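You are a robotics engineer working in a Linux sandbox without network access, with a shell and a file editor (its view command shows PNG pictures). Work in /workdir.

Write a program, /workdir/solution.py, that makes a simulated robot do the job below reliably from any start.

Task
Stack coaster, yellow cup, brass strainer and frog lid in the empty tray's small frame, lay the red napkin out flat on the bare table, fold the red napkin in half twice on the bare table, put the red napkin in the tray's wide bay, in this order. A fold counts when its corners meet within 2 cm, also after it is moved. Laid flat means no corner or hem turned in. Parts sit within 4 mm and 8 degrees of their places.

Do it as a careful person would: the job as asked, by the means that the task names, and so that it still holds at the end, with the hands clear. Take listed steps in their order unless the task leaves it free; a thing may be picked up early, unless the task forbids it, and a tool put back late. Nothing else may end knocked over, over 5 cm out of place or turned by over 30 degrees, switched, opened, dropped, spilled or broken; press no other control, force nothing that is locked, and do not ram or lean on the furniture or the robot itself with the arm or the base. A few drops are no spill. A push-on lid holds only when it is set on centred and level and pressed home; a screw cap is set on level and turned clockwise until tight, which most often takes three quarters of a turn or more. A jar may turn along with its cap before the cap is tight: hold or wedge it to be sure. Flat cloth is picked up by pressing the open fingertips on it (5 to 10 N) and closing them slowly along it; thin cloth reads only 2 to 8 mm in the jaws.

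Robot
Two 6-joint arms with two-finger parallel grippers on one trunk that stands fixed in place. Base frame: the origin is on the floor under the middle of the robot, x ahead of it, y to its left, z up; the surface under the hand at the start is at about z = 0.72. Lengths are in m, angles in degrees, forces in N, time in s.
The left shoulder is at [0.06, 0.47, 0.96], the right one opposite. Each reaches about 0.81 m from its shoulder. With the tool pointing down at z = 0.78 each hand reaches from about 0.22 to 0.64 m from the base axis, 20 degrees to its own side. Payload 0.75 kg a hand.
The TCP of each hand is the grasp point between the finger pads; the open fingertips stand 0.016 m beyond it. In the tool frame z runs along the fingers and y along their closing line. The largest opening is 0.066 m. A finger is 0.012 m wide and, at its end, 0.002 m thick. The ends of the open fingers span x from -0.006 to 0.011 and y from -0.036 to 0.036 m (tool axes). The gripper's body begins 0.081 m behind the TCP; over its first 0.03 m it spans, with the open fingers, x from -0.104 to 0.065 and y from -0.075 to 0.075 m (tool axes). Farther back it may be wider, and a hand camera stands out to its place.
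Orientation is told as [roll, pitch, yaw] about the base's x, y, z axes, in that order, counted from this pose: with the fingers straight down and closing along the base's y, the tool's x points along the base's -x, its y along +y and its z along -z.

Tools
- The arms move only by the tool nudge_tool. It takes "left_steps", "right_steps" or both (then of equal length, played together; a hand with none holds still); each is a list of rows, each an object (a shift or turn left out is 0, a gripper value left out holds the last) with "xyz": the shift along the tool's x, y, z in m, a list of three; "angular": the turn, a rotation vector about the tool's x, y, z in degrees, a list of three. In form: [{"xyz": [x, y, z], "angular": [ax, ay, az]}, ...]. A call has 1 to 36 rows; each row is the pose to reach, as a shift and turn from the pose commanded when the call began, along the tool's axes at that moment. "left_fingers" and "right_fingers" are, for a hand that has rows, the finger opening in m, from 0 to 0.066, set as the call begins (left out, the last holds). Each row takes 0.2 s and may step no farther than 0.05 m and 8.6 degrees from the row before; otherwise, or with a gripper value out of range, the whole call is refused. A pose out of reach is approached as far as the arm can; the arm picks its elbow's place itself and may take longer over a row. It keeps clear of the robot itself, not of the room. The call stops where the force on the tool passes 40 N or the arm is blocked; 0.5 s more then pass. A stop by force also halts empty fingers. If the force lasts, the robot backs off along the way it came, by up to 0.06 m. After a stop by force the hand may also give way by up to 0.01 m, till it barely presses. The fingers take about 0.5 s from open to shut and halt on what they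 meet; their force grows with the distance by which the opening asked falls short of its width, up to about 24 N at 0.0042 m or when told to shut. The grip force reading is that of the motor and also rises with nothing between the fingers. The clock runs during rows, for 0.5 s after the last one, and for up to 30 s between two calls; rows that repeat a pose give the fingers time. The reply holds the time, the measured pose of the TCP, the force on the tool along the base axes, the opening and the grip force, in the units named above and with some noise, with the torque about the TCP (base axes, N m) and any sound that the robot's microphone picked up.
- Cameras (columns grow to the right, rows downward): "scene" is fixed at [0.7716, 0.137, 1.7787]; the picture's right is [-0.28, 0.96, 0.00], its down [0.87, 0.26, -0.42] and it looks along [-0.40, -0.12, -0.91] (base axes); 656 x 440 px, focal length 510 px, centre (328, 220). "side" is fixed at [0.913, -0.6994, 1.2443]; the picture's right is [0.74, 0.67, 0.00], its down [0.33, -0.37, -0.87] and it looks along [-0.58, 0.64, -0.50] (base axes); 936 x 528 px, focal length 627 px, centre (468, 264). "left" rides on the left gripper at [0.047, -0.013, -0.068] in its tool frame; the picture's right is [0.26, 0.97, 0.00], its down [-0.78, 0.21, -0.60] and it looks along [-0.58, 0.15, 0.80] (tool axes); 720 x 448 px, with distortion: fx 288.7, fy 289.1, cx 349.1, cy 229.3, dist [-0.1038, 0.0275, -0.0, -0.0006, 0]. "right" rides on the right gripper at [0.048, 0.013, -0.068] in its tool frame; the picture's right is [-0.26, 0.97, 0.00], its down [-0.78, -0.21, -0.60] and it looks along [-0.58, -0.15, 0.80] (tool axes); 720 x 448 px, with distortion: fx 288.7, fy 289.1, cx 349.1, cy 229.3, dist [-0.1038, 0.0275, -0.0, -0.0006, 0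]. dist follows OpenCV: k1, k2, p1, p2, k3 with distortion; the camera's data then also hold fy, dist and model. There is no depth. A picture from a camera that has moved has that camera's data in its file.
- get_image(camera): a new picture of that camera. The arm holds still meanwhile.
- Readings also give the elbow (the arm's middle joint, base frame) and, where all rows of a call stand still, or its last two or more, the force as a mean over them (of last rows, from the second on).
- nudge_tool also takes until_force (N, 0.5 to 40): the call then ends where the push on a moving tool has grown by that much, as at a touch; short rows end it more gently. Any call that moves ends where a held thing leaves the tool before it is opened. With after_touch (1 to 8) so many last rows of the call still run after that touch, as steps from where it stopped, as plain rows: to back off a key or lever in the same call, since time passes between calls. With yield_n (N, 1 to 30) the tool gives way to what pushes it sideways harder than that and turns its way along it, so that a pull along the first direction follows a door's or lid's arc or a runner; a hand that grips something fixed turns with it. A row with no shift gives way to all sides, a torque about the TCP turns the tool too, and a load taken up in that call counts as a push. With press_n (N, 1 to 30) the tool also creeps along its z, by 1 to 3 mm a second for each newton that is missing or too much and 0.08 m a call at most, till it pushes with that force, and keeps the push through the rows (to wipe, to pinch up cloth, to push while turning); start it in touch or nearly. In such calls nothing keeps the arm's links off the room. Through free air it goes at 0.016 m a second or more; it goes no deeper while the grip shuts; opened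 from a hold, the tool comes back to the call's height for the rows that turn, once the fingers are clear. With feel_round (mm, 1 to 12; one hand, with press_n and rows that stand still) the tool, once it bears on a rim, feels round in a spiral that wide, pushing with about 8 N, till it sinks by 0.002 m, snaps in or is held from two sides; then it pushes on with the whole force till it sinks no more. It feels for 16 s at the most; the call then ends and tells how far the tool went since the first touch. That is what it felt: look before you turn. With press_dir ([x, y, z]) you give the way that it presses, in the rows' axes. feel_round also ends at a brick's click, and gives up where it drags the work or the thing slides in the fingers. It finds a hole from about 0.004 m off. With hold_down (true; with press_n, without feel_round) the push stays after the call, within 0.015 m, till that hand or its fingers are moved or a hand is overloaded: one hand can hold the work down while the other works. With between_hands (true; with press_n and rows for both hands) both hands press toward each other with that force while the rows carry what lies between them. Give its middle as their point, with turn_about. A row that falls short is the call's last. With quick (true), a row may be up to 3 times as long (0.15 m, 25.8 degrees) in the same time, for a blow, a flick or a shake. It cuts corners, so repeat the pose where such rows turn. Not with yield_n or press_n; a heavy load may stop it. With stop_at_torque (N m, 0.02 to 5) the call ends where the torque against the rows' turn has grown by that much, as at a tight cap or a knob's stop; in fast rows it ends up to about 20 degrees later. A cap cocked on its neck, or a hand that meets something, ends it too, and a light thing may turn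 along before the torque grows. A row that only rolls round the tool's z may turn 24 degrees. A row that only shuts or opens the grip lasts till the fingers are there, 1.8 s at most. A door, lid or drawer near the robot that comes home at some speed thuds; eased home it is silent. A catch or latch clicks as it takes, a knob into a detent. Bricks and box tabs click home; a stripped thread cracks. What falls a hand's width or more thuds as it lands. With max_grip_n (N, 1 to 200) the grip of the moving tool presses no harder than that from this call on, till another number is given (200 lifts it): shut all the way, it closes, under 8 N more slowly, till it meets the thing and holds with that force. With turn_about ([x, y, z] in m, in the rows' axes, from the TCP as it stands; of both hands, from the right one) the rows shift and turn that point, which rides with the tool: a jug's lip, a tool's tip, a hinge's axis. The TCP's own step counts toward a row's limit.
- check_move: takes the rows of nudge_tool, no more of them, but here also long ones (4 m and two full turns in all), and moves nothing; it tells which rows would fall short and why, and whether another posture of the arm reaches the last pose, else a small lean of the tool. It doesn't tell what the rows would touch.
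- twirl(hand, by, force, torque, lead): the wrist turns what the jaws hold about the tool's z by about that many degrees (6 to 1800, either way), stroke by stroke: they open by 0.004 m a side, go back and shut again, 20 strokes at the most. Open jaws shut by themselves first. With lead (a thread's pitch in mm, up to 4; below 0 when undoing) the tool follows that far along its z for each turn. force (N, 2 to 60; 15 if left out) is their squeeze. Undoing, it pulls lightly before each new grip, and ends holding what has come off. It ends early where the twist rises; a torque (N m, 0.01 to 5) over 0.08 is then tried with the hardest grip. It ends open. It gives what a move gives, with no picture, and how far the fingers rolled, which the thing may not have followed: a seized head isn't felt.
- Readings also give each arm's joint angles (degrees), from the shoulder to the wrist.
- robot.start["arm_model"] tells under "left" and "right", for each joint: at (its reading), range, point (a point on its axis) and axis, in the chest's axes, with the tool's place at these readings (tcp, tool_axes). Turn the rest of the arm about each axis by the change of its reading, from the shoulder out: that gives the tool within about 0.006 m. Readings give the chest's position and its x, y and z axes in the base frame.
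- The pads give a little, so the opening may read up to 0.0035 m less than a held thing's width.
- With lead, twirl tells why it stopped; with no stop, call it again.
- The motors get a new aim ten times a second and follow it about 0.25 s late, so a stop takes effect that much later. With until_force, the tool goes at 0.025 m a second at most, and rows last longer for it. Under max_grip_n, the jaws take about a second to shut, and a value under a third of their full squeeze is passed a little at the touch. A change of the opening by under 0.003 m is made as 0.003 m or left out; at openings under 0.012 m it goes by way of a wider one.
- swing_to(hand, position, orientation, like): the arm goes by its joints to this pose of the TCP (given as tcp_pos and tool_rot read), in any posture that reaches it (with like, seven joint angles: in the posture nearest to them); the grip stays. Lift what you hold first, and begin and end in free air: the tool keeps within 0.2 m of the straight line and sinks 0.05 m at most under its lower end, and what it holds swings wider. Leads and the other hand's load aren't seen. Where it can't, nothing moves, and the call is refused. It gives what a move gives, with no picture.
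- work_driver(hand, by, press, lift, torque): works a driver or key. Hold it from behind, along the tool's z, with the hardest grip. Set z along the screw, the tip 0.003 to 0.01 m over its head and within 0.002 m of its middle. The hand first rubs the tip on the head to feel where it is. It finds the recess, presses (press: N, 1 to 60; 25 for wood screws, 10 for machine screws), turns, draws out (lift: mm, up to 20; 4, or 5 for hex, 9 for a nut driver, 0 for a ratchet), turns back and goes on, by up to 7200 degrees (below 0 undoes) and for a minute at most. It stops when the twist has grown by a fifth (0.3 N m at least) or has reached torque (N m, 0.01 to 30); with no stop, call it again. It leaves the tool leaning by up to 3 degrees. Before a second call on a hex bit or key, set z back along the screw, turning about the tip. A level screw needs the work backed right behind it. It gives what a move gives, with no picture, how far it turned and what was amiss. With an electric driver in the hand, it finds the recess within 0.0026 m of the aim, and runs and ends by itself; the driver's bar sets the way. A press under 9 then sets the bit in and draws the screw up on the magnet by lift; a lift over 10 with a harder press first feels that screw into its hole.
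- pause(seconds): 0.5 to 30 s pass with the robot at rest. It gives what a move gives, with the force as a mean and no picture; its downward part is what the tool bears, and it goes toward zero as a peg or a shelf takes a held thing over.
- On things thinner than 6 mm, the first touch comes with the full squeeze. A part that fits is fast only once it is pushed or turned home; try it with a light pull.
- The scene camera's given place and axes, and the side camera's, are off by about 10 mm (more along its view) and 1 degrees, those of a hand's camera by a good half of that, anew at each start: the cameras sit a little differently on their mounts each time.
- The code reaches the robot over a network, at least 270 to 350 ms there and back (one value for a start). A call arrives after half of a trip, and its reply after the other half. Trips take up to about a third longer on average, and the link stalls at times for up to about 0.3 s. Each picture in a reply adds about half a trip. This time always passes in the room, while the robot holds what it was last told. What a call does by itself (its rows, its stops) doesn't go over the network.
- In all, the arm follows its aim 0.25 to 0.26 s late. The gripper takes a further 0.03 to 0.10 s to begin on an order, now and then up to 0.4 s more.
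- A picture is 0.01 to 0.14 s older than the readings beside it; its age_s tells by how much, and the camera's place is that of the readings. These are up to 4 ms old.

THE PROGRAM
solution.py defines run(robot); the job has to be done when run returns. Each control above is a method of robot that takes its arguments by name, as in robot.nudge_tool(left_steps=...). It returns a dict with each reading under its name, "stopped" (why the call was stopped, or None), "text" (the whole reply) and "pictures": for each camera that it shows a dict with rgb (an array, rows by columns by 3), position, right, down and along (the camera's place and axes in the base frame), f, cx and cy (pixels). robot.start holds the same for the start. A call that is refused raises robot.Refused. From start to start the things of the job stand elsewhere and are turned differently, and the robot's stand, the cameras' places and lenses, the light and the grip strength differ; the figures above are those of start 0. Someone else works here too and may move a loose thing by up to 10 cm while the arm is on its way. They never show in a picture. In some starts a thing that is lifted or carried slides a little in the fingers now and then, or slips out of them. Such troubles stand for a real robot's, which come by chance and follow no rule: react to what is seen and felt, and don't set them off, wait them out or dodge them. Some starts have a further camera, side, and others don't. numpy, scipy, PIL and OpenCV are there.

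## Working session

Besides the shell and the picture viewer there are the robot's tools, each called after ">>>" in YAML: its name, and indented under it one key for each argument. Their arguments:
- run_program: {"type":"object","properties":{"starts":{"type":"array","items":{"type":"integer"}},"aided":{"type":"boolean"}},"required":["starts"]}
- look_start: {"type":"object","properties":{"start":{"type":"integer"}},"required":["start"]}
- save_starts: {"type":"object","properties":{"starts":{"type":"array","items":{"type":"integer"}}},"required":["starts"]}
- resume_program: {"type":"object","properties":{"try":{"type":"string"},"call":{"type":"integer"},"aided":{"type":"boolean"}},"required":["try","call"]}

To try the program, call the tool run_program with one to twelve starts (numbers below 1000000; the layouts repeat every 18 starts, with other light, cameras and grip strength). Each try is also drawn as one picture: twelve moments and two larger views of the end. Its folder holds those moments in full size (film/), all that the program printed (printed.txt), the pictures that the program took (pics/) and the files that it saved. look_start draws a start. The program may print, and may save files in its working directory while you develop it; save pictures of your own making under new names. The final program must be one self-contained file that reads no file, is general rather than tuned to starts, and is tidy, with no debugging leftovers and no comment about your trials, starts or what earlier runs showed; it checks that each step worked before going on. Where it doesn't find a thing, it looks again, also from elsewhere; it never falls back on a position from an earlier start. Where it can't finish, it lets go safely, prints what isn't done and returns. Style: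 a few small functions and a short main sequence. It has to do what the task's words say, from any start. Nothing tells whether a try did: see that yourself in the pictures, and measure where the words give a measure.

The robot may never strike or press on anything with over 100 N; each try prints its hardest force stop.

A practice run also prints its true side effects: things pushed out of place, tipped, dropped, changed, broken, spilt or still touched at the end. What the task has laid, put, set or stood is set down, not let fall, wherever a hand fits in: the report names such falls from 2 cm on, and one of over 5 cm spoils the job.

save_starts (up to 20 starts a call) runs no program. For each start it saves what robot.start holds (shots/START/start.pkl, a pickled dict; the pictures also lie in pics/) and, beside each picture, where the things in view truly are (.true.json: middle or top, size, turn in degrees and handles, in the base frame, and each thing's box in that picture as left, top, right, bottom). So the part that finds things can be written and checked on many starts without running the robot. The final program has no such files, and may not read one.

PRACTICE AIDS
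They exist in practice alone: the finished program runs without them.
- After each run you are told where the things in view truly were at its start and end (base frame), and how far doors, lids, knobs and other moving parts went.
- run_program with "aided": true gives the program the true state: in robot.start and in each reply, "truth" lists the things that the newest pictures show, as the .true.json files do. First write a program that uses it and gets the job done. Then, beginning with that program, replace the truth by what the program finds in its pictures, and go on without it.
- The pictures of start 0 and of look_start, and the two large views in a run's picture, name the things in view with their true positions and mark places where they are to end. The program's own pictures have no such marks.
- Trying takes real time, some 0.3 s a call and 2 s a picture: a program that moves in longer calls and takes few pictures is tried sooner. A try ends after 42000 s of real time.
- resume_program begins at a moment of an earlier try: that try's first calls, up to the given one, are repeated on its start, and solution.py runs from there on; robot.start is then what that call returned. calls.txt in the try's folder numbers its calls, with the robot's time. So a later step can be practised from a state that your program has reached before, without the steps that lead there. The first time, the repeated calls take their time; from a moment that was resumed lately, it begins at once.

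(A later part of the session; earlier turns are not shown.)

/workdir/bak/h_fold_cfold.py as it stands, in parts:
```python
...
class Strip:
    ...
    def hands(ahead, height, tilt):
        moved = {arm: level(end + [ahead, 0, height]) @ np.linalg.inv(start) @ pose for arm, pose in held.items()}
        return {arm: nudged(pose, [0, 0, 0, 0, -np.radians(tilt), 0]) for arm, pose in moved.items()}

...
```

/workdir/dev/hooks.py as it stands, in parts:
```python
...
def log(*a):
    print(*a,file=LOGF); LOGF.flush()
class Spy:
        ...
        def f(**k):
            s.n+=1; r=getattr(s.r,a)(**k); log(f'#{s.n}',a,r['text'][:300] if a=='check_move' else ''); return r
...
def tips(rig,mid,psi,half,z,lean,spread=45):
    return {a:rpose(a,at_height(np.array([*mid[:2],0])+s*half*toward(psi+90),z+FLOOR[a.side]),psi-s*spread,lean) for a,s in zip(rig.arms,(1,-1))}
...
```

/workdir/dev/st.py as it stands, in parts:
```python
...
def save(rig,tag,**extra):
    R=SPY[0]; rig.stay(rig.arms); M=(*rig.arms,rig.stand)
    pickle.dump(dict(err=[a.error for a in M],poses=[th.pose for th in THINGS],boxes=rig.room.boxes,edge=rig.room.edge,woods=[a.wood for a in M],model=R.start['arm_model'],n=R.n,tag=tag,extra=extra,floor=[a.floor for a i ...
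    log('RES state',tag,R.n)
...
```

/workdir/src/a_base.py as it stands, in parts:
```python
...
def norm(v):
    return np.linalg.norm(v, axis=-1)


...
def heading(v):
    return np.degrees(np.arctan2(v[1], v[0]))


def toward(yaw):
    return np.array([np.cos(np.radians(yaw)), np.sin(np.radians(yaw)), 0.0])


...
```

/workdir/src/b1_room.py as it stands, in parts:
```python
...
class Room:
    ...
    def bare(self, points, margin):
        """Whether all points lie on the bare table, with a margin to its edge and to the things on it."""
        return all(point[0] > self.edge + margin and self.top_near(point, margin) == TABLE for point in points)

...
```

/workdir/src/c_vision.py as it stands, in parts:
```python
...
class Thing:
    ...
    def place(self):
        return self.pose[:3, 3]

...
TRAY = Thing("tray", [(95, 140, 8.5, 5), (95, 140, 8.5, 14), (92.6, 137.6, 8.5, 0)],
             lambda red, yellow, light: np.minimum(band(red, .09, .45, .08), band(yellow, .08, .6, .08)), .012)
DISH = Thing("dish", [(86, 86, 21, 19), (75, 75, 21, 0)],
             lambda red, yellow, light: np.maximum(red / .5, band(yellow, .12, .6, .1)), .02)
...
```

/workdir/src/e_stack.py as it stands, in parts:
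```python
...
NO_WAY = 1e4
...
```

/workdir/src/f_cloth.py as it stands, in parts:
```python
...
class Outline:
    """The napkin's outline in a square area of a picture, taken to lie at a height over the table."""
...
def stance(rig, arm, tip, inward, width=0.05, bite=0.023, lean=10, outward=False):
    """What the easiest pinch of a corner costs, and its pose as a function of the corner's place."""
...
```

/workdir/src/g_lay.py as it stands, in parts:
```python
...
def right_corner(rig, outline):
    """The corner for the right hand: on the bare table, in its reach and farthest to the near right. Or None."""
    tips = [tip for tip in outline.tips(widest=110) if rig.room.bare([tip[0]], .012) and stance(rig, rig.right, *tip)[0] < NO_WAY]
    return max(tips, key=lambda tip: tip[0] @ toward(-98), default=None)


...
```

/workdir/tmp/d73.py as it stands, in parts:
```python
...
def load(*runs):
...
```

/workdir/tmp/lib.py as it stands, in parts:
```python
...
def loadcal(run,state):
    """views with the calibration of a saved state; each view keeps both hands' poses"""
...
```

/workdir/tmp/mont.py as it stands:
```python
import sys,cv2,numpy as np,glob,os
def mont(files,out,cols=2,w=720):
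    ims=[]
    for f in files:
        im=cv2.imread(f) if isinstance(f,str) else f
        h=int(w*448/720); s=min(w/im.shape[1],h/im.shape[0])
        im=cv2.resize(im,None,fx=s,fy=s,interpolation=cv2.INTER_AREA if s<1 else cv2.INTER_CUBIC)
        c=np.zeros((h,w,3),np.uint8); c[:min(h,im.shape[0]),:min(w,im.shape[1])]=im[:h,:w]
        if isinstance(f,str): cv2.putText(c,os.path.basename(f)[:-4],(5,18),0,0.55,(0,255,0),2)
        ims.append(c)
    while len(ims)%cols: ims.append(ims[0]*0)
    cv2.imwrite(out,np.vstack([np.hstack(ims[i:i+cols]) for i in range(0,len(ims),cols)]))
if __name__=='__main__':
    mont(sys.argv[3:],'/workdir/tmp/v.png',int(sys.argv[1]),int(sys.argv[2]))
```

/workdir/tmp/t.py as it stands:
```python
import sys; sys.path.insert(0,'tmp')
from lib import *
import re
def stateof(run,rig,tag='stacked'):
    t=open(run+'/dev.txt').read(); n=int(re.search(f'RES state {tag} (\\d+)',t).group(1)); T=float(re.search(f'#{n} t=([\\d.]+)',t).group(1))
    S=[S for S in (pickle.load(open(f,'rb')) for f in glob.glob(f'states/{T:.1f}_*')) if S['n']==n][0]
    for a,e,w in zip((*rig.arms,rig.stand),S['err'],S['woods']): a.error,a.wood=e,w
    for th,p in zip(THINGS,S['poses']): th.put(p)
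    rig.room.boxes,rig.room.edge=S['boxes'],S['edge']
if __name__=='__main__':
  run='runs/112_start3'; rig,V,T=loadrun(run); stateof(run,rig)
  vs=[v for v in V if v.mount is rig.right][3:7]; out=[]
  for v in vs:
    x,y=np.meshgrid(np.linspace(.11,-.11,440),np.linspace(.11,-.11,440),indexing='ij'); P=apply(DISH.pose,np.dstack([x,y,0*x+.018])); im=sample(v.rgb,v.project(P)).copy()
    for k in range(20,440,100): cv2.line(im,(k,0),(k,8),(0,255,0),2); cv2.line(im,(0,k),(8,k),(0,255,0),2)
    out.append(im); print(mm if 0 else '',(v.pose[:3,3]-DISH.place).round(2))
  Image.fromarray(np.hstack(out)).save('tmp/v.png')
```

```bash
cd /workdir && ls runs/160_start55 && cat runs/160_start55/printed.txt | tail -5; python3 - <<'E'
import pickle
s,P=pickle.load(open('runs/160_start55/log.pkl','rb'))
for t in P[-1][4]:
    if 'napkin' in t['name'] or 'bay' in t['name']: print(t)
E
grep -E "^RES (SQ|STOW| packet| corner| sweep)" runs/160_start{55,59,57}/dev.txt | tail -22 | cut -c15-250
```

```text
calls.txt
dev.txt
film
film.png
log.pkl
pics
printed.txt
solution.py
top1.png
top2.png
top3.png
top4.png
top5.png
{'name': 'red napkin', 'centre': [0.396, 0.355, 0.738], 'corners': [[0.462, 0.382, 0.74], [0.345, 0.435, 0.746], [0.331, 0.298, 0.737], [0.457, 0.291, 0.731]], 'top_z': 0.761, 'own_corners': [[0.457, 0.291, 0.731], [0.452, 0.297, 0.736], [0.449, 0.287, 0.731], [0.454, 0.291, 0.754]], 'lies_open': 0.21}
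{'name': "tray's wide bay", 'top': [0.385, 0.364, 0.726], 'size': [0.178, 0.176], 'yaw': -90.0}
55/dev.txt:RES STOW True 3D 23 xy 10 diag [-5, 3, 0, 1] fan [3, 2, -6, 0] z [16, 11, 11, 34] at [68, -72] box [-54, -73] [77, 71] (0.21, 0.761)
59/dev.txt:RES  sweep True [('r', 0.0021, 'hd-257 t10>103', [4, 1, -2], [[14, 0, -11]])]
59/dev.txt:RES  sweep True [('r', 0.0017, 'hd30 t10>30', [-2, 7, -2], [[20, 3, -4]])]
59/dev.txt:RES  sweep True [('l', 0.0021, 'hd-71 t10>-71', [-3, -7, 1], [[-4, 1, -19]])]
59/dev.txt:RES  corner ([-1, 12], [[-1, -6, 10], [-10, 14, 1], [-10, -12, 5], [-3, 5, 9]])
59/dev.txt:RES  sweep True [('l', 0.0021, 'hd45 t0>0', [1, -1, 0], [[-2, -2, -18], [1, -2, -10], [-11, 0, -13], [3, -1, 1]])]
59/dev.txt:RES SQ True 3D 17 xy 14 diag [1, -5, -3, 7] fan [-2, 4, -7, 4] z [17, 1, 7, 15]
59/dev.txt:RES  corner ([4, 12], [[-7, -7, 17], [-13, -1, 1], [-11, -12, 7], [-2, -1, 15]])
59/dev.txt:RES  sweep True [('l', 0.0023, 'hd45 t0>0', [5, -1, 0], [[-4, -2, -16], [1, -2, -7], [-10, 0, -14], [3, -1, -1]])]
59/dev.txt:RES  packet True 15 [[13, -7, 17], [8, -8, 3], [7, -11, 7], [13, -5, 18]] (0.24, 0.759)
59/dev.txt:RES STOW True 3D 15 xy 8 diag [2, -2, -3, 2] fan [1, 0, -3, 2] z [24, 10, 14, 25] at [67, -79] box [-57, -80] [82, 53] (0.24, 0.759)
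57/dev.txt:RES  sweep True [('r', 0.0017, 'hd16 t10>16', [1, 2, -1], [[18, 5, -4]])]
57/dev.txt:RES  sweep True [('r', 0.0017, 'hd48 t10>48', [-3, 4, -1], [[15, 4, -10]])]
57/dev.txt:RES  sweep True [('l', 0.002, 'hd-30 t15>-30', [-4, -9, -1], [[2, 1, -22]])]
57/dev.txt:RES  corner ([-2, 10], [[0, -7, 6], [-23, 5, 1], [-12, -4, 4], [0, 4, 1]])
57/dev.txt:RES  sweep True [('l', 0.0017, 'hd45 t0>0', [1, 0, -1], [[3, 0, -15], [8, 0, -12], [-1, 0, -3], [16, 4, -2]])]
57/dev.txt:RES  packet True 159 [[-6, -14, 16], [-149, 54, 2], [-11, -7, 10], [-1, -4, 2]] (0.26, 0.763)
57/dev.txt:RES SQ True 3D 159 xy 159 diag [36, -107, 30, 41] fan [-22, 47, -14, -11] z [16, 2, 10, 2]
57/dev.txt:RES  corner ([9, 4], [[-3, -5, 16], [-147, 64, 2], [-9, 2, 10], [2, 6, 2]])
57/dev.txt:RES  sweep True [('l', 0.0024, 'hd45 t0>0', [0, 1, -1], [[-5, -1, -18], [1, 0, -10], [-10, 1, -4]])]
57/dev.txt:RES  packet True 192 [[4, -20, 13], [-171, 60, -6], [-1, -10, 9], [12, -2, 3]] (0.27, 0.766)
57/dev.txt:RES STOW True 3D 192 xy 192 diag [43, -131, 38, 51] fan [-27, 53, -17, -9] z [20, 1, 16, 10] at [43, -33] box [-67, -76] [73, 130] (0.27, 0.766)
```

```bash
cd /workdir && sed -n 40,70p tmp/lib.py; grep -n -E "RES (state|heap| sweep| overview)|pic" runs/160_start56/dev.txt | sed -n '/stacked/,$p' | head -20 | cut -c1-150; grep -A12 "RES state stacked" runs/160_start65/dev.txt | cut -c1-220; ls -t states | head -40 | tr '\n' ' '; cat tmp/cal.py
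```

```text
    """views with the calibration of a saved state; each view keeps both hands' poses"""
    S=pickle.load(open(state,'rb')); start,P=pickle.load(open(run+'/log.pkl','rb')); start=dict(start); start['arm_model']=S['model']; rig=Rig(Fake(start)); V=[]
    for a,e,w in zip((*rig.arms,rig.stand),S['err'],S['woods']): a.error,a.wood=e,w
    for th,p in zip(THINGS,S['poses']): th.put(p)
    rig.room.boxes,rig.room.edge=S['boxes'],S['edge']; T={}
    F=sorted([f for f in glob.glob(run+'/pics/*.png') if '/000_' not in f],key=lambda f:int(f.split('/')[-1].split('_')[0]))[-len(P):]
    for (n,cam,last,pic,tr),f in zip(P,F):
        for a in rig.arms: a.note(last)
        T.update({t['name']:t for t in tr or []})
        m=rig.stand if cam=='scene' else getattr(rig,cam,None)
        if m is None: continue
        v=View({**pic,'rgb':np.array(Image.open(f).convert('RGB'))},m,[a for a in rig.arms if a is not m]); v.n=n; v.f=f; v.T=dict(T); v.hands=[(a.pose,a.width) for a in rig.arms]; V.append(v)
    return rig,V
305:RES state stacked 156
306:#157 pic {'camera': 'scene'}
307:RES  overview 0.0199 [153, 158] 7 0.82 [128, 141, 140, 133] (0.31, 0.766)
308:#158 pic {'camera': 'scene'}
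309:RES  overview 0.0192 [150, 156] 7 0.82 [128, 138, 142, 130] (0.31, 0.766)
313:#160 pic {'camera': 'right'}
328:#169 pic {'camera': 'side'}
329:RES heap [[49, 98, 5], [0, -97, 1], [126, -166, 1], [171, 38, 1]] (0.41, 0.756)
334:#172 pic {'camera': 'scene'}
335:RES  overview 0.0288 [158, 237] -15 0.77 [133, 196, 141, 198] (0.41, 0.756)
339:#174 pic {'camera': 'right'}
352:#181 pic {'camera': 'side'}
353:RES  sweep True [('r', 0.0019, 'hd-255 t10>105', [5, -1, -2], [[16, 0, -9]])]
357:#183 pic {'camera': 'scene'}
367:#187 pic {'camera': 'scene'}
368:RES  overview 0.0515 [239, 273] -34 0.79 [201, 271, 214, 222] (0.71, 0.753)
369:#188 pic {'camera': 'scene'}
370:RES  overview 0.05 [236, 268] -35 0.79 [197, 266, 211, 221] (0.71, 0.753)
387:#197 pic {'camera': 'side'}
388:RES heap [[164, 134, 9], [-8, -66, 1], [55, -197, 3], [226, -2, 1]] (0.59, 0.75)
RES state stacked 185
#186 pic {'camera': 'scene'}
RES  overview 0.0205 [154, 161] -22 0.83 [130, 146, 143, 135] (0.31, 0.766)
#187 pic {'camera': 'scene'}
RES  overview 0.02 [152, 158] -24 0.83 [129, 146, 140, 134] (0.31, 0.766)
   ease 0.0 ['hd70 t0>0']
#188 t=323.9 rt=315 23 {'max_grip_n': 12, 'right_fingers': 0.06} r:[0.4897, -0.1323, 0.8064][0.9, -1.4, 69.0] F[0.9, 0.4, 2.1] w0.0591  
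   miss r [-5.2 -0.1 -9.5]
#189 pic {'camera': 'right'}
#190 t=326.0 rt=317 3 {} r:[0.4914, -0.1327, 0.7802][0.7, -1.0, 68.7] F[-9.9, -7.9, 2.4] w0.0591  
   miss r [-3.5 -0.6 -0.7]
#191 t=327.1 rt=318 1 {} r:[0.496, -0.1313, 0.7782][-0.3, -2.2, 68.7] F[6.2, 6.9, -3.1] w0.0591  
   miss r [ 1.5  1.  -1.6]
635.5_54_-16.pkl 594.5_68_-15.pkl 599.1_68_-16.pkl 745.2_68_-14.pkl 690.9_68_-16.pkl 680.4_52_-14.pkl 720.3_68_-15.pkl 632.7_50_-16.pkl 629.9_57_31.pkl 574.1_68_-16.pkl 577.5_56_31.pkl 600.5_67_-16.pkl 661.4_50_-15.pkl 577.1_68_-16.pkl 520.8_38_-15.pkl 614.5_57_30.pkl 541.7_38_-16.pkl 505.1_56_31.pkl 482.0_57_31.pkl 515.8_37_-16.pkl 583.0_69_10.pkl 479.9_56_30.pkl 539.5_65_24.pkl 541.4_67_21.pkl 489.9_52_21.pkl 468.4_69_14.pkl 459.7_68_14.pkl 512.4_67_-16.pkl 428.3_46_24.pkl 397.7_62_20.pkl 408.5_69_20.pkl 475.6_68_-13.pkl 473.1_67_-16.pkl 424.1_67_-15.pkl 397.6_69_-15.pkl 400.1_68_-16.pkl 334.3_67_-16.pkl 357.4_66_-15.pkl 342.5_68_-15.pkl 378.1_67_-18.pkl import sys; sys.path.insert(0,'tmp')
from t import *
import os
def calrun(run):
    rig,V,T=loadrun(run); f=run+'/cal2.pkl'
    if os.path.exists(f):
        S=pickle.load(open(f,'rb'))
        for a,e in zip((*rig.arms,rig.stand),S['err']): a.error=e
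        for th,p in zip(THINGS,S['poses']): th.put(p)
        rig.room.boxes,rig.room.edge=S['boxes'],S['edge']
        return rig,V,T
    sc=[v for v in V if v.mount is rig.stand][0]; rig.look=lambda arm=None:sc
    first_look(rig); furnish(rig.room,sc,.035); hv=[v for v in V if v.mount is not rig.stand][:14]
    calibrate(rig,[sc,*hv]); furnish(rig.room,sc,.003)
    pickle.dump(dict(err=[a.error for a in (*rig.arms,rig.stand)],poses=[th.pose for th in THINGS],boxes=rig.room.boxes,edge=rig.room.edge),open(f,'wb'))
    return rig,V,T
if __name__=='__main__': calrun(sys.argv[1])
```

```bash
cd /workdir && sed -n '/RES state stacked/,/RES heap/p' runs/160_start65/dev.txt | grep -E "^#" | tail -9 | cut -c1-230; cat >> tmp/lib.py <<'E'
def statefor(run,tag='stacked'):
    """the state file saved in this run"""
    L=open(run+'/dev.txt').read().split('\n'); i=[k for k,l in enumerate(L) if l.startswith('RES state '+tag)][0]
    import re; t=float(re.search(r't=([\d.]+)',[l for l in L[:i] if l.startswith('#') and ' t=' in l][-1])[1]); n=int(L[i].split()[-1])
    return [f for f in glob.glob(f'/workdir/states/{t:.1f}_*.pkl') if pickle.load(open(f,'rb'))['n']==n][0]
E
python3 - <<'E'
exec(open('/workdir/tmp/lib.py').read())
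rig,V=loadcal('runs/160_start56',statefor('runs/160_start56'))
v=[v for v in V if v.n==172][0]; o=Outline(v,np.array([rig.room.edge + .2, TRAY.place[1] - .3]), 0.5); print(o.tips(widest=110)); c=right_corner(rig,o); print(c)
other=o.rim[np.argmax(o.rim @ toward(heading(c[0] - o.middle) - 85))]; print(other)
v=[v for v in V if v.n==183][0]; o=Outline(v,other,.12); print(o.tips(),v.hands[1][0][:3,3],rig.room.edge)
rig,V=loadcal('runs/160_start65',statefor('runs/160_start65'))
for v in V:
    if 186<=v.n<=203: print(v.n,v.f[-20:],v.T['bamboo dish']['centre'],v.T['bamboo dish']['yaw'])
E
ls runs/160_start65/pics | sed -n 45,75p | tr '\n' ' '
```

```text
#191 t=327.1 rt=318 1 {} r:[0.496, -0.1313, 0.7782][-0.3, -2.2, 68.7] F[6.2, 6.9, -3.1] w0.0591  
#192 t=329.9 rt=325 9 {} r:[0.4951, -0.1335, 0.747][-0.2, -1.9, 68.8] F[-9.2, -8.2, 3.1] w0.0591  
#193 t=331.4 rt=331 3 {'press_n': 6, 'press_dir': [0.0005705395152788759, 0.002633299038929355, 0.9999963701038281]} r:[0.4973, -0.1319, 0.7437][-0.5, -2.3, 68.9] F[-9.6, -6.3, 10.1] w0.0591  ['left_mean force: [1.21, -1.94, -2.03
#194 t=336.3 rt=360 1 {'press_n': 6, 'press_dir': [0.0074835558526181855, 0.007909540807623282, 0.9999407160207116], 'right_fingers': 0.0} r:[0.5002, -0.1285, 0.7428][-0.6, -2.9, 68.7] F[-8.9, -6.7, 8.4] w0.0044  
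#195 t=342.7 rt=392 27 {} r:[0.4244, 0.0867, 0.7891][-0.3, -27.2, 58.9] F[-8.1, -12.7, 3.5] w0.0041  
#196 t=344.7 rt=404 5 {} r:[0.4577, 0.0918, 0.7481][2.2, -35.3, 48.3] F[-8.4, -12.1, 5.2] w0.0041  
#197 t=346.0 rt=410 1 {'right_fingers': 0.045} r:[0.4576, 0.0924, 0.7471][2.4, -35.6, 48.2] F[-9.2, -13.1, 4.1] w0.0446  ['left_mean force: [0.79, -1.88, -0.88]', 'right_mean force: [-5.18, -6.95, 3.76]']
#198 t=347.6 rt=417 4 {} r:[0.4565, 0.0881, 0.7812][1.8, -34.4, 48.6] F[9.6, 14.4, -5.7] w0.0446  
#199 pic {'camera': 'side'}
[(array([ 0.395, -0.077,  0.723]), np.float64(37.67162444197571)), (array([ 0.518, -0.145,  0.723]), np.float64(104.87244064852581)), (array([0.562, 0.048, 0.723]), np.float64(-145.90070474319697)), (array([0.446, 0.112, 0.723]), np.float64(-52.74963768823437))]
(array([ 0.518, -0.145,  0.723]), np.float64(104.87244064852581))
[ 0.395 -0.077  0.723]
[(array([ 0.357, -0.169,  0.723]), np.float64(25.011519556097486))] [ 0.532 -0.28   0.76 ] 0.360579247749219
186 5/pics/221_scene.png [0.475, -0.173, 0.731] -110.0
187 5/pics/222_scene.png [0.475, -0.173, 0.731] -110.0
189 5/pics/224_right.png [0.475, -0.173, 0.731] -110.0
202 5/pics/239_scene.png [0.475, -0.173, 0.731] -110.0
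203 5/pics/240_scene.png [0.475, -0.173, 0.731] -110.0
050_left.json 050_left.png 063_left.json 063_left.png 066_left.json 066_left.png 068_left.json 068_left.png 071_left.json 071_left.png 081_left.json 081_left.png 083_left.json 083_left.png 100_left.json 100_left.png 103_left.json 103_left.png 106_left.json 106_left.png 108_left.json 108_left.png 117_left.json 117_left.png 119_left.json 119_left.png 127_left.json 127_left.png 130_left.json 130_left.png 132_left.json 
```

```bash
cd /workdir && cat > tmp/pull.py <<'E'
exec(open('/workdir/tmp/lib.py').read())
for run in sys.argv[1:]:
    try: st=statefor(run)
    except Exception: continue
    rig,V=loadcal(run,st); n0=pickle.load(open(st,'rb'))['n']; S=[v for v in V if v.n>n0 and v.mount is rig.stand]
    S=[v for v in S if v.T['red napkin']['lies_open']>.33]
    a=S[0]; b=[v for v in S if v.hands[1][1]<.012][0]
    c=lambda v:(np.array(v.T['red napkin']['own_corners'])[:,:2]*1000).round().astype(int)
    print(run[5:],'edge',round(rig.room.edge,2),'dish',DISH.place[:2].round(2),round(DISH.yaw),'c1',c(a)[1],'c2',c(a)[2],'hem',int(heading(c(a)[2]-c(a)[1])),int(norm(c(a)[2]-c(a)[1])),'moved c1',c(b)[1]-c(a)[1],'c2',c(b)[2]-c(a)[2],'->',int(norm(c(b)[2]-c(b)[1])))
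E
python3 tmp/pull.py runs/160_start* runs/131_start* 2>&1 | tail -24
```

```text
160_start54 edge 0.25 dish [ 0.4 -0.3] 4 c1 [304 -69] c2 [ 439 -185] hem -40 177 moved c1 [-28 -26] c2 [   2 -103] -> 253
160_start55 edge 0.26 dish [ 0.42 -0.27] 13 c1 [283 -48] c2 [ 443 -148] hem -32 188 moved c1 [-30 -32] c2 [ -21 -117] -> 250
160_start56 edge 0.36 dish [ 0.54 -0.27] 7 c1 [386 -81] c2 [ 512 -150] hem -28 143 moved c1 [-36 -89] c2 [  12 -147] -> 215
160_start57 edge 0.3 dish [ 0.47 -0.22] 8 c1 [349 -25] c2 [ 501 -125] hem -33 181 moved c1 [-33 -81] c2 [ 5 -3] -> 191
160_start58 edge 0.25 dish [ 0.43 -0.33] -11 c1 [307 -84] c2 [ 431 -213] hem -46 178 moved c1 [ -4 -85] c2 [ 14 -93] -> 197
160_start59 edge 0.25 dish [ 0.42 -0.26] -7 c1 [294 -31] c2 [ 449 -143] hem -35 191 moved c1 [-10 -91] c2 [ -18 -113] -> 198
160_start60 edge 0.2 dish [ 0.42 -0.29] 10 c1 [302 -48] c2 [ 434 -160] hem -40 173 moved c1 [ -5 -81] c2 [   8 -107] -> 200
160_start61 edge 0.26 dish [ 0.5  -0.27] -36 c1 [ 321 -118] c2 [ 475 -271] hem -44 217 moved c1 [0 0] c2 [0 0] -> 217
160_start62 edge 0.26 dish [ 0.47 -0.36] -2 c1 [ 303 -147] c2 [ 464 -221] hem -24 177 moved c1 [-42 -47] c2 [ -23 -149] -> 251
160_start63 edge 0.25 dish [ 0.46 -0.39] -9 c1 [ 299 -128] c2 [ 472 -197] hem -21 186 moved c1 [-29 -19] c2 [ -32 -148] -> 260
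160_start65 edge 0.25 dish [ 0.47 -0.18] -20 c1 [383 -27] c2 [464 -86] hem -36 100 moved c1 [  3 -36] c2 [-47 -13] -> 47
131_start36 edge 0.25 dish [ 0.4 -0.3] 4 c1 [289 -62] c2 [ 431 -172] hem -37 179 moved c1 [-33 -23] c2 [  -5 -112] -> 261
131_start37 edge 0.25 dish [ 0.42 -0.27] 13 c1 [294 -30] c2 [ 422 -155] hem -44 178 moved c1 [-35 -24] c2 [  8 -96] -> 260
131_start38 edge 0.36 dish [ 0.54 -0.27] 7 c1 [368 -44] c2 [ 517 -142] hem -33 178 moved c1 [-36 -26] c2 [ -13 -124] -> 260
131_start39 edge 0.31 dish [ 0.48 -0.21] 8 c1 [353 -51] c2 [ 517 -127] hem -24 180 moved c1 [-19 -66] c2 [0 0] -> 183
131_start40 edge 0.25 dish [ 0.42 -0.33] -10 c1 [301 -98] c2 [ 441 -217] hem -40 183 moved c1 [-23 -32] c2 [  2 -92] -> 243
131_start41 edge 0.26 dish [ 0.42 -0.26] -7 c1 [332 -76] c2 [ 421 -144] hem -37 112 moved c1 [-16 -94] c2 [  48 -156] -> 200
131_start42 edge 0.2 dish [ 0.42 -0.29] 10 c1 [269 -26] c2 [ 465 -160] hem -34 237 moved c1 [-6 -9] c2 [-57 -93] -> 261
Traceback (most recent call last):
  File "/workdir/tmp/pull.py", line 7, in <module>
    a=S[0]; b=[v for v in S if v.hands[1][1]<.012][0]
      ~^^^
IndexError: list index out of range
```

```bash
cd /workdir && ls -t dev | head; grep -n -i -B1 -A12 "def .*\(iron\|pat\)" dev/x2[456].py | head -50; grep -h -E "^RES" runs/14[89]*/dev.txt | cut -c1-170 | tail -24; cat tmp/dry2.py
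```

```text
q.txt
x27.py
x23.py
x21.py
log2.py
x26.py
x25.py
x24.py
hooks.py
x22.py
RES swept True 0.0019 [[-8, -2, 5], [9, -1, 7], [6, -3, 3], [-3, -2, 17]] 16
RES hanging [[-9, -3, 211], [8, -2, 213], [4, -3, 209], [-7, -4, 229]] 22 16
RES  packet True 18 [[-10, -1, 6], [6, 1, 14], [4, -2, 5], [-6, 8, 17]] (0.21, 0.756)
RES RELEASED [[-12, -11, 6], [4, -8, 14], [1, -12, 5], [-8, -2, 17]] 18 15
RES pressed [[8, -4, 1], [22, 9, 0], [21, -10, 1], [10, 11, 2]] 24 24
RES IRONED [[5, -7, 2], [19, 5, 6], [18, -12, 1], [8, 9, 4]] 23 23
RES  fan [13]
RES  corner [5, 2] [[-11, -4, 2], [3, 7, 6], [3, -9, 1], [-7, 12, 4]]
RES state stowed 314
RES Q dict(modes=(('lift',.024),))
RES P {'modes': (('lift', 0.024),)}
RES  overview 0.0194 [141, 151] 3 0.91 [119, 136, 131, 144] (0.28, 0.751)
RES  fan [27]
RES  corner [11, -7] [[-12, -8, 2], [2, 11, 1], [-6, -16, 1], [-2, -13, 6]]
RES  sweep True [('l', 0.0062, 'hd45 t0>0', [5, -5, 2], [[-9, 2, 2], [2, -3, -7], [-4, -4, -9], [-6, -5, -20]])]
RES swept True 0.0062 [[-2, -2, 9], [9, 2, 0], [5, -3, 11], [6, -5, 22]] 23
RES hanging [[-2, -3, 217], [10, -2, 207], [5, -3, 219], [6, -4, 230]] 23 12
RES  packet True 21 [[-5, 14, 9], [2, 24, 1], [1, 16, 13], [5, 12, 18]] (0.25, 0.749)
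RES RELEASED [[-6, 4, 9], [0, 14, 1], [-1, 6, 13], [3, 2, 18]] 21 12
RES pressed [[9, -4, 1], [20, 12, 3], [15, -4, 1], [20, -6, 2]] 19 19
RES IRONED [[9, -14, 2], [19, 1, 1], [15, -13, 2], [22, -16, 7]] 19 18
RES  fan [19]
RES  corner [14, 1] [[-13, -2, 2], [-3, 13, 1], [-7, -1, 2], [0, -4, 7]]
RES state stowed 285
import sys; sys.path.insert(0,'tmp')
from dry import *
import lib
G=[]
def DBG(n,*a):
    if n=='grips': G.append(f"{a[0]}{a[1]*1000:.0f}")
    if n=='down': ends.append(a[0]); G.append(' '.join(show(x.pose) for x in r.arms))
    if n=='over': G.append(' ['+' '.join(show(x.pose) for x in r.arms)+'] '); r.reset()
def show(P):
    z=P[:3,2]; return f"hd{wrap(heading(P[:3,1])-90):.0f} t{np.degrees(np.arccos(min(1,-z[2]))):.0f}>{heading(z):.0f}"

lib.DBG=DBG
class FO:
    def __init__(s,view,mid,half,h=0): s.rim=s.pts(mid); s.real=np.ones(len(s.rim),bool); s.area=.01
lib.Outline=FO
def rect(C):
    t=np.linspace(0,1,250)[:,None]; return np.vstack([a+(b-a)*t for a,b in zip(C,np.roll(C,1,0))])
ends=[]; lib.P.update(eval(os.environ.get('P','{}')))
for n in map(int,sys.argv[1:] or (0,2,3,5,6,9,10,12,16,17)):
    r=Dry(n); o=[]
    def step(name,f,*a):
        G.clear()
        try: v=f(r,*a); o.append(name+' '+r.stat()+' '+''.join(G)); return v
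        except Trouble as e: o.append(name+' !!'+str(e)[:12]+r.stat()+''.join(G)); raise
    try:
        for p in PARTS: p.put(seat(p))
        mark(r.room,*PARTS); park(r); r.reset(); site=lay_site(r.room); C=site+np.array([[-.012,.134,0],[-.012,-.134,0],[.256,-.134,0],[.256,.134,0]])
        FO.pts=lambda s,m:rect(C); step('f1',fold_once,C); park(r); r.reset(); o.append(str(ends[-1][:2].round(3)))
        C=ends[-1]+np.array([[-.012,.135,0],[-.012,-.135,0],[.122,-.135,0],[.122,.135,0]])
        side=step('f2',fold_again,C); park(r); r.reset(); o.append(str(ends[-1][:2].round(3)))
        C=ends[-1]+np.array([[-.012,.07,0],[-.012,-.07,0],[.122,-.07,0],[.122,.07,0]])
        if os.environ.get('STOW'): step('stow',stow,C[3 if side>0 else 2],45*side)
    except Trouble as e: pass
    print(n,' | '.join(o[int(os.environ.get('FROM',0)):]))
```

```bash
cd /workdir && grep -h -E "^RES  sweep" runs/1[236][0-9]_start*/dev.txt | grep -v "hd45 t0" | python3 -c "
import sys,re
R=[]
for l in sys.stdin:
    try: x=eval(l[l.index('['):])
    except Exception: continue
    for e in x: R.append((round(e[1]*1000,1),len(e[4])>0 and int(max(map(abs,e[4][0])))))
print(sorted(R))"
cat > tmp/tips.py <<'E'
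exec(open('/workdir/tmp/lib.py').read())
for run in sys.argv[1:]:
    try: st=statefor(run); rig,V=loadcal(run,st)
    except Exception: continue
    n0=pickle.load(open(st,'rb'))['n']; S=[v for v in V if v.n>n0 and v.mount is rig.stand and v.T['red napkin']['lies_open']>.33]
    if not S: continue
    v=S[0]; o=Outline(v,np.array([rig.room.edge + .2, TRAY.place[1] - .3]), 0.5); c=np.array(v.T['red napkin']['own_corners'])+(TRAY.place-v.T['guest tray']['centre'])*[1,1,0]
    out=[]
    for t in o.tips(widest=115):
        d=norm((c-t[0])[:,:2]); out.append(f"{d.argmin()}:{d.min()*1000:.0f}/{t[1]:.0f}"+''.join(a.side[0].upper() for a in rig.arms if stance(rig,a,*t)[0]<NO_WAY)+('' if rig.room.bare([t[0]],.012) else '!'))
    print(run[5:],*out)
E
python3 tmp/tips.py runs/160_start* runs/131_start* 2>&1 | tail -24
```

```text
[(0.0, 33), (1.2, 11), (1.3, 13), (1.4, 13), (1.4, 18), (1.5, 7), (1.5, 13), (1.5, 15), (1.5, 15), (1.5, 23), (1.6, 10), (1.6, 11), (1.6, 12), (1.6, 13), (1.6, 15), (1.6, 15), (1.6, 16), (1.6, 17), (1.6, 18), (1.6, 18), (1.6, 18), (1.6, 28), (1.7, 14), (1.7, 15), (1.7, 15), (1.7, 15), (1.7, 15), (1.7, 18), (1.7, 19), (1.7, 19), (1.7, 20), (1.7, 20), (1.7, 21), (1.7, 22), (1.8, 12), (1.8, 12), (1.8, 13), (1.8, 14), (1.8, 17), (1.8, 17), (1.8, 19), (1.8, 20), (1.8, 20), (1.8, 21), (1.8, 25), (1.9, 9), (1.9, 12), (1.9, 13), (1.9, 13), (1.9, 14), (1.9, 16), (1.9, 16), (1.9, 16), (1.9, 16), (1.9, 16), (1.9, 16), (1.9, 16), (1.9, 17), (1.9, 17), (1.9, 18), (1.9, 18), (1.9, 19), (1.9, 19), (1.9, 22), (1.9, 23), (1.9, 25), (1.9, 26), (1.9, 26), (2.0, 14), (2.0, 15), (2.0, 15), (2.0, 17), (2.0, 17), (2.0, 18), (2.0, 19), (2.0, 19), (2.0, 19), (2.0, 20), (2.0, 22), (2.0, 29), (2.0, 40), (2.1, 4), (2.1, 12), (2.1, 14), (2.1, 18), (2.1, 19), (2.1, 23), (2.1, 24),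 (2.2, 13), (2.2, 15), (2.2, 16), (2.2, 16), (2.2, 16), (2.2, 17), (2.2, 20), (2.2, 21), (2.2, 21), (2.2, 22), (2.3, 18), (2.3, 40), (2.4, 13), (2.4, 18), (2.4, 21), (2.5, False), (2.5, False), (2.5, 15), (2.5, 15), (2.6, 18), (2.7, 12), (2.7, 27), (3.0, 22), (3.1, False), (3.4, 27), (4.6, 19), (6.5, 17), (7.2, 12), (8.7, False), (8.8, 41), (8.9, 22), (10.0, 21)]
160_start54 2:5/90R 2:5/90R 3:67/-148R 0:3/-48L 1:3/14LR
160_start55 1:4/19LR 2:1/112R 3:19/163L 0:4/-40L
160_start56 1:5/38R 2:4/105R 3:7/-146 0:7/-53L
160_start57 2:2/110R! 3:2/140L 0:5/-42L 1:2/16LR
160_start58 2:3/92R 2:3/92R 1:7/14LR
160_start59 2:2/103R 3:6/125LR 0:66/-147L 0:6/-53L 1:4/19LR
160_start60 1:2/22LR 2:1/99R 3:37/-178L
160_start61 0:10/-40LR 1:5/7LR
160_start62 1:5/30R 2:3/108R 0:3/-20LR
160_start63 1:3/12LR 2:7/128R 3:9/142R 3:64/-136LR 3:64/-136LR 0:3/-22LR
160_start65 2:7/114R! 3:10/-156L 0:4/-32L 1:42/4LR
131_start36 1:1/19LR 2:2/103R 3:99/-148R 3:51/-150LR
131_start37 1:4/19LR 2:2/87R 3:9/168L 0:4/-48L
131_start38 2:2/106R 3:5/-173 0:3/-49L 0:3/-49L 1:2/22LR 1:2/22LR
131_start39 1:2/23LR 2:4/108R! 3:5/151L 3:5/151L 0:4/-42L
131_start40 2:5/101R 3:6/-135R 3:41/-158LR 0:7/-48LR 0:7/-48LR 1:5/14LR
131_start41 1:7/30LR 2:5/104R 3:21/-168R 3:2/150L 3:65/-153L 0:7/-34L
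131_start42 2:2/117R 3:63/156L 3:63/156L 1:5/2LR
131_start48 1:6/52R 2:14/151! 2:14/151! 3:7/-145 3:74/-96L 0:98/-53LR
131_start52 1:2/25LR 2:2/101R 0:4/-50LR
131_start53 1:0/9LR 2:3/88R 2:3/88R 3:58/132LR 3:58/132LR 0:4/-56LR 0:4/-56LR
```

```bash
cd /workdir && grep -E "^RES  overview" runs/160_start{55,59,57,54,61,62}/dev.txt | cut -c15-120 | awk '{k=$1; a[k]=a[k] "\n" $0} END{for(k in a){n=split(a[k],L,"\n"); for(i=n-2;i<=n;i++) print L[i]}}'; python3 - <<'E'
from PIL import Image
import glob
R=['55','59','57','61']; s=230
W=Image.new('RGB',(s*4,s*len(R)))
for i,r in enumerate(R):
    for j,f in enumerate(sorted(glob.glob(f'runs/160_start{r}/top*.png'))[1:5]): W.paste(Image.open(f).resize((s,s)),(s*j,s*i))
W.save('tmp/v.png')
E
```

```text
57/dev.txt:RES  overview 0.0372 [146, 285] 0 0.9 [130, 273, 136, 279] (0.51, 0.745)
57/dev.txt:RES  overview 0.0184 [142, 146] -6 0.89 [143, 127, 129, 128] (0.26, 0.751)
57/dev.txt:RES  overview 0.0166 [122, 201] 11 0.68 [196, 63, 113, 140] (0.26, 0.763)
59/dev.txt:RES  overview 0.0376 [145, 289] -1 0.89 [129, 275, 136, 280] (0.51, 0.734)
59/dev.txt:RES  overview 0.0184 [140, 147] -1 0.9 [144, 136, 125, 127] (0.26, 0.756)
59/dev.txt:RES  overview 0.0176 [138, 141] -4 0.9 [130, 138, 129, 129] (0.26, 0.754)
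55/dev.txt:RES  overview 0.0368 [138, 289] 0 0.92 [134, 277, 123, 282] (0.5, 0.738)
55/dev.txt:RES  overview 0.0188 [138, 150] 1 0.91 [129, 129, 133, 127] (0.27, 0.752)
55/dev.txt:RES  overview 0.0175 [138, 142] -7 0.89 [129, 131, 132, 117] (0.26, 0.743)
62/dev.txt:RES  overview 0.0377 [145, 282] -1 0.92 [132, 277, 134, 277] (0.51, 0.734)
62/dev.txt:RES  overview 0.0226 [152, 182] 0 0.82 [138, 137, 135, 157] (0.31, 0.757)
62/dev.txt:RES  overview 0.0179 [145, 199] 27 0.62 [196, 131, 65, 166] (0.28, 0.766)
54/dev.txt:RES  overview 0.0363 [137, 291] 0 0.91 [134, 270, 109, 289] (0.5, 0.755)
54/dev.txt:RES  overview 0.0222 [167, 198] 2 0.67 [129, 135, 109, 193] (0.32, 0.771)
54/dev.txt:RES  overview 0.0232 [150, 231] 12 0.67 [118, 226, 105, 140] (0.33, 0.756)
61/dev.txt:RES  overview 0.0383 [151, 277] -1 0.92 [125, 270, 138, 271] (0.53, 0.735)
61/dev.txt:RES  overview 0.0227 [165, 182] 8 0.75 [118, 149, 134, 164] (0.33, 0.753)
61/dev.txt:RES  overview 0.0223 [152, 222] 31 0.66 [216, 146, 235, 29] (0.33, 0.75)
```

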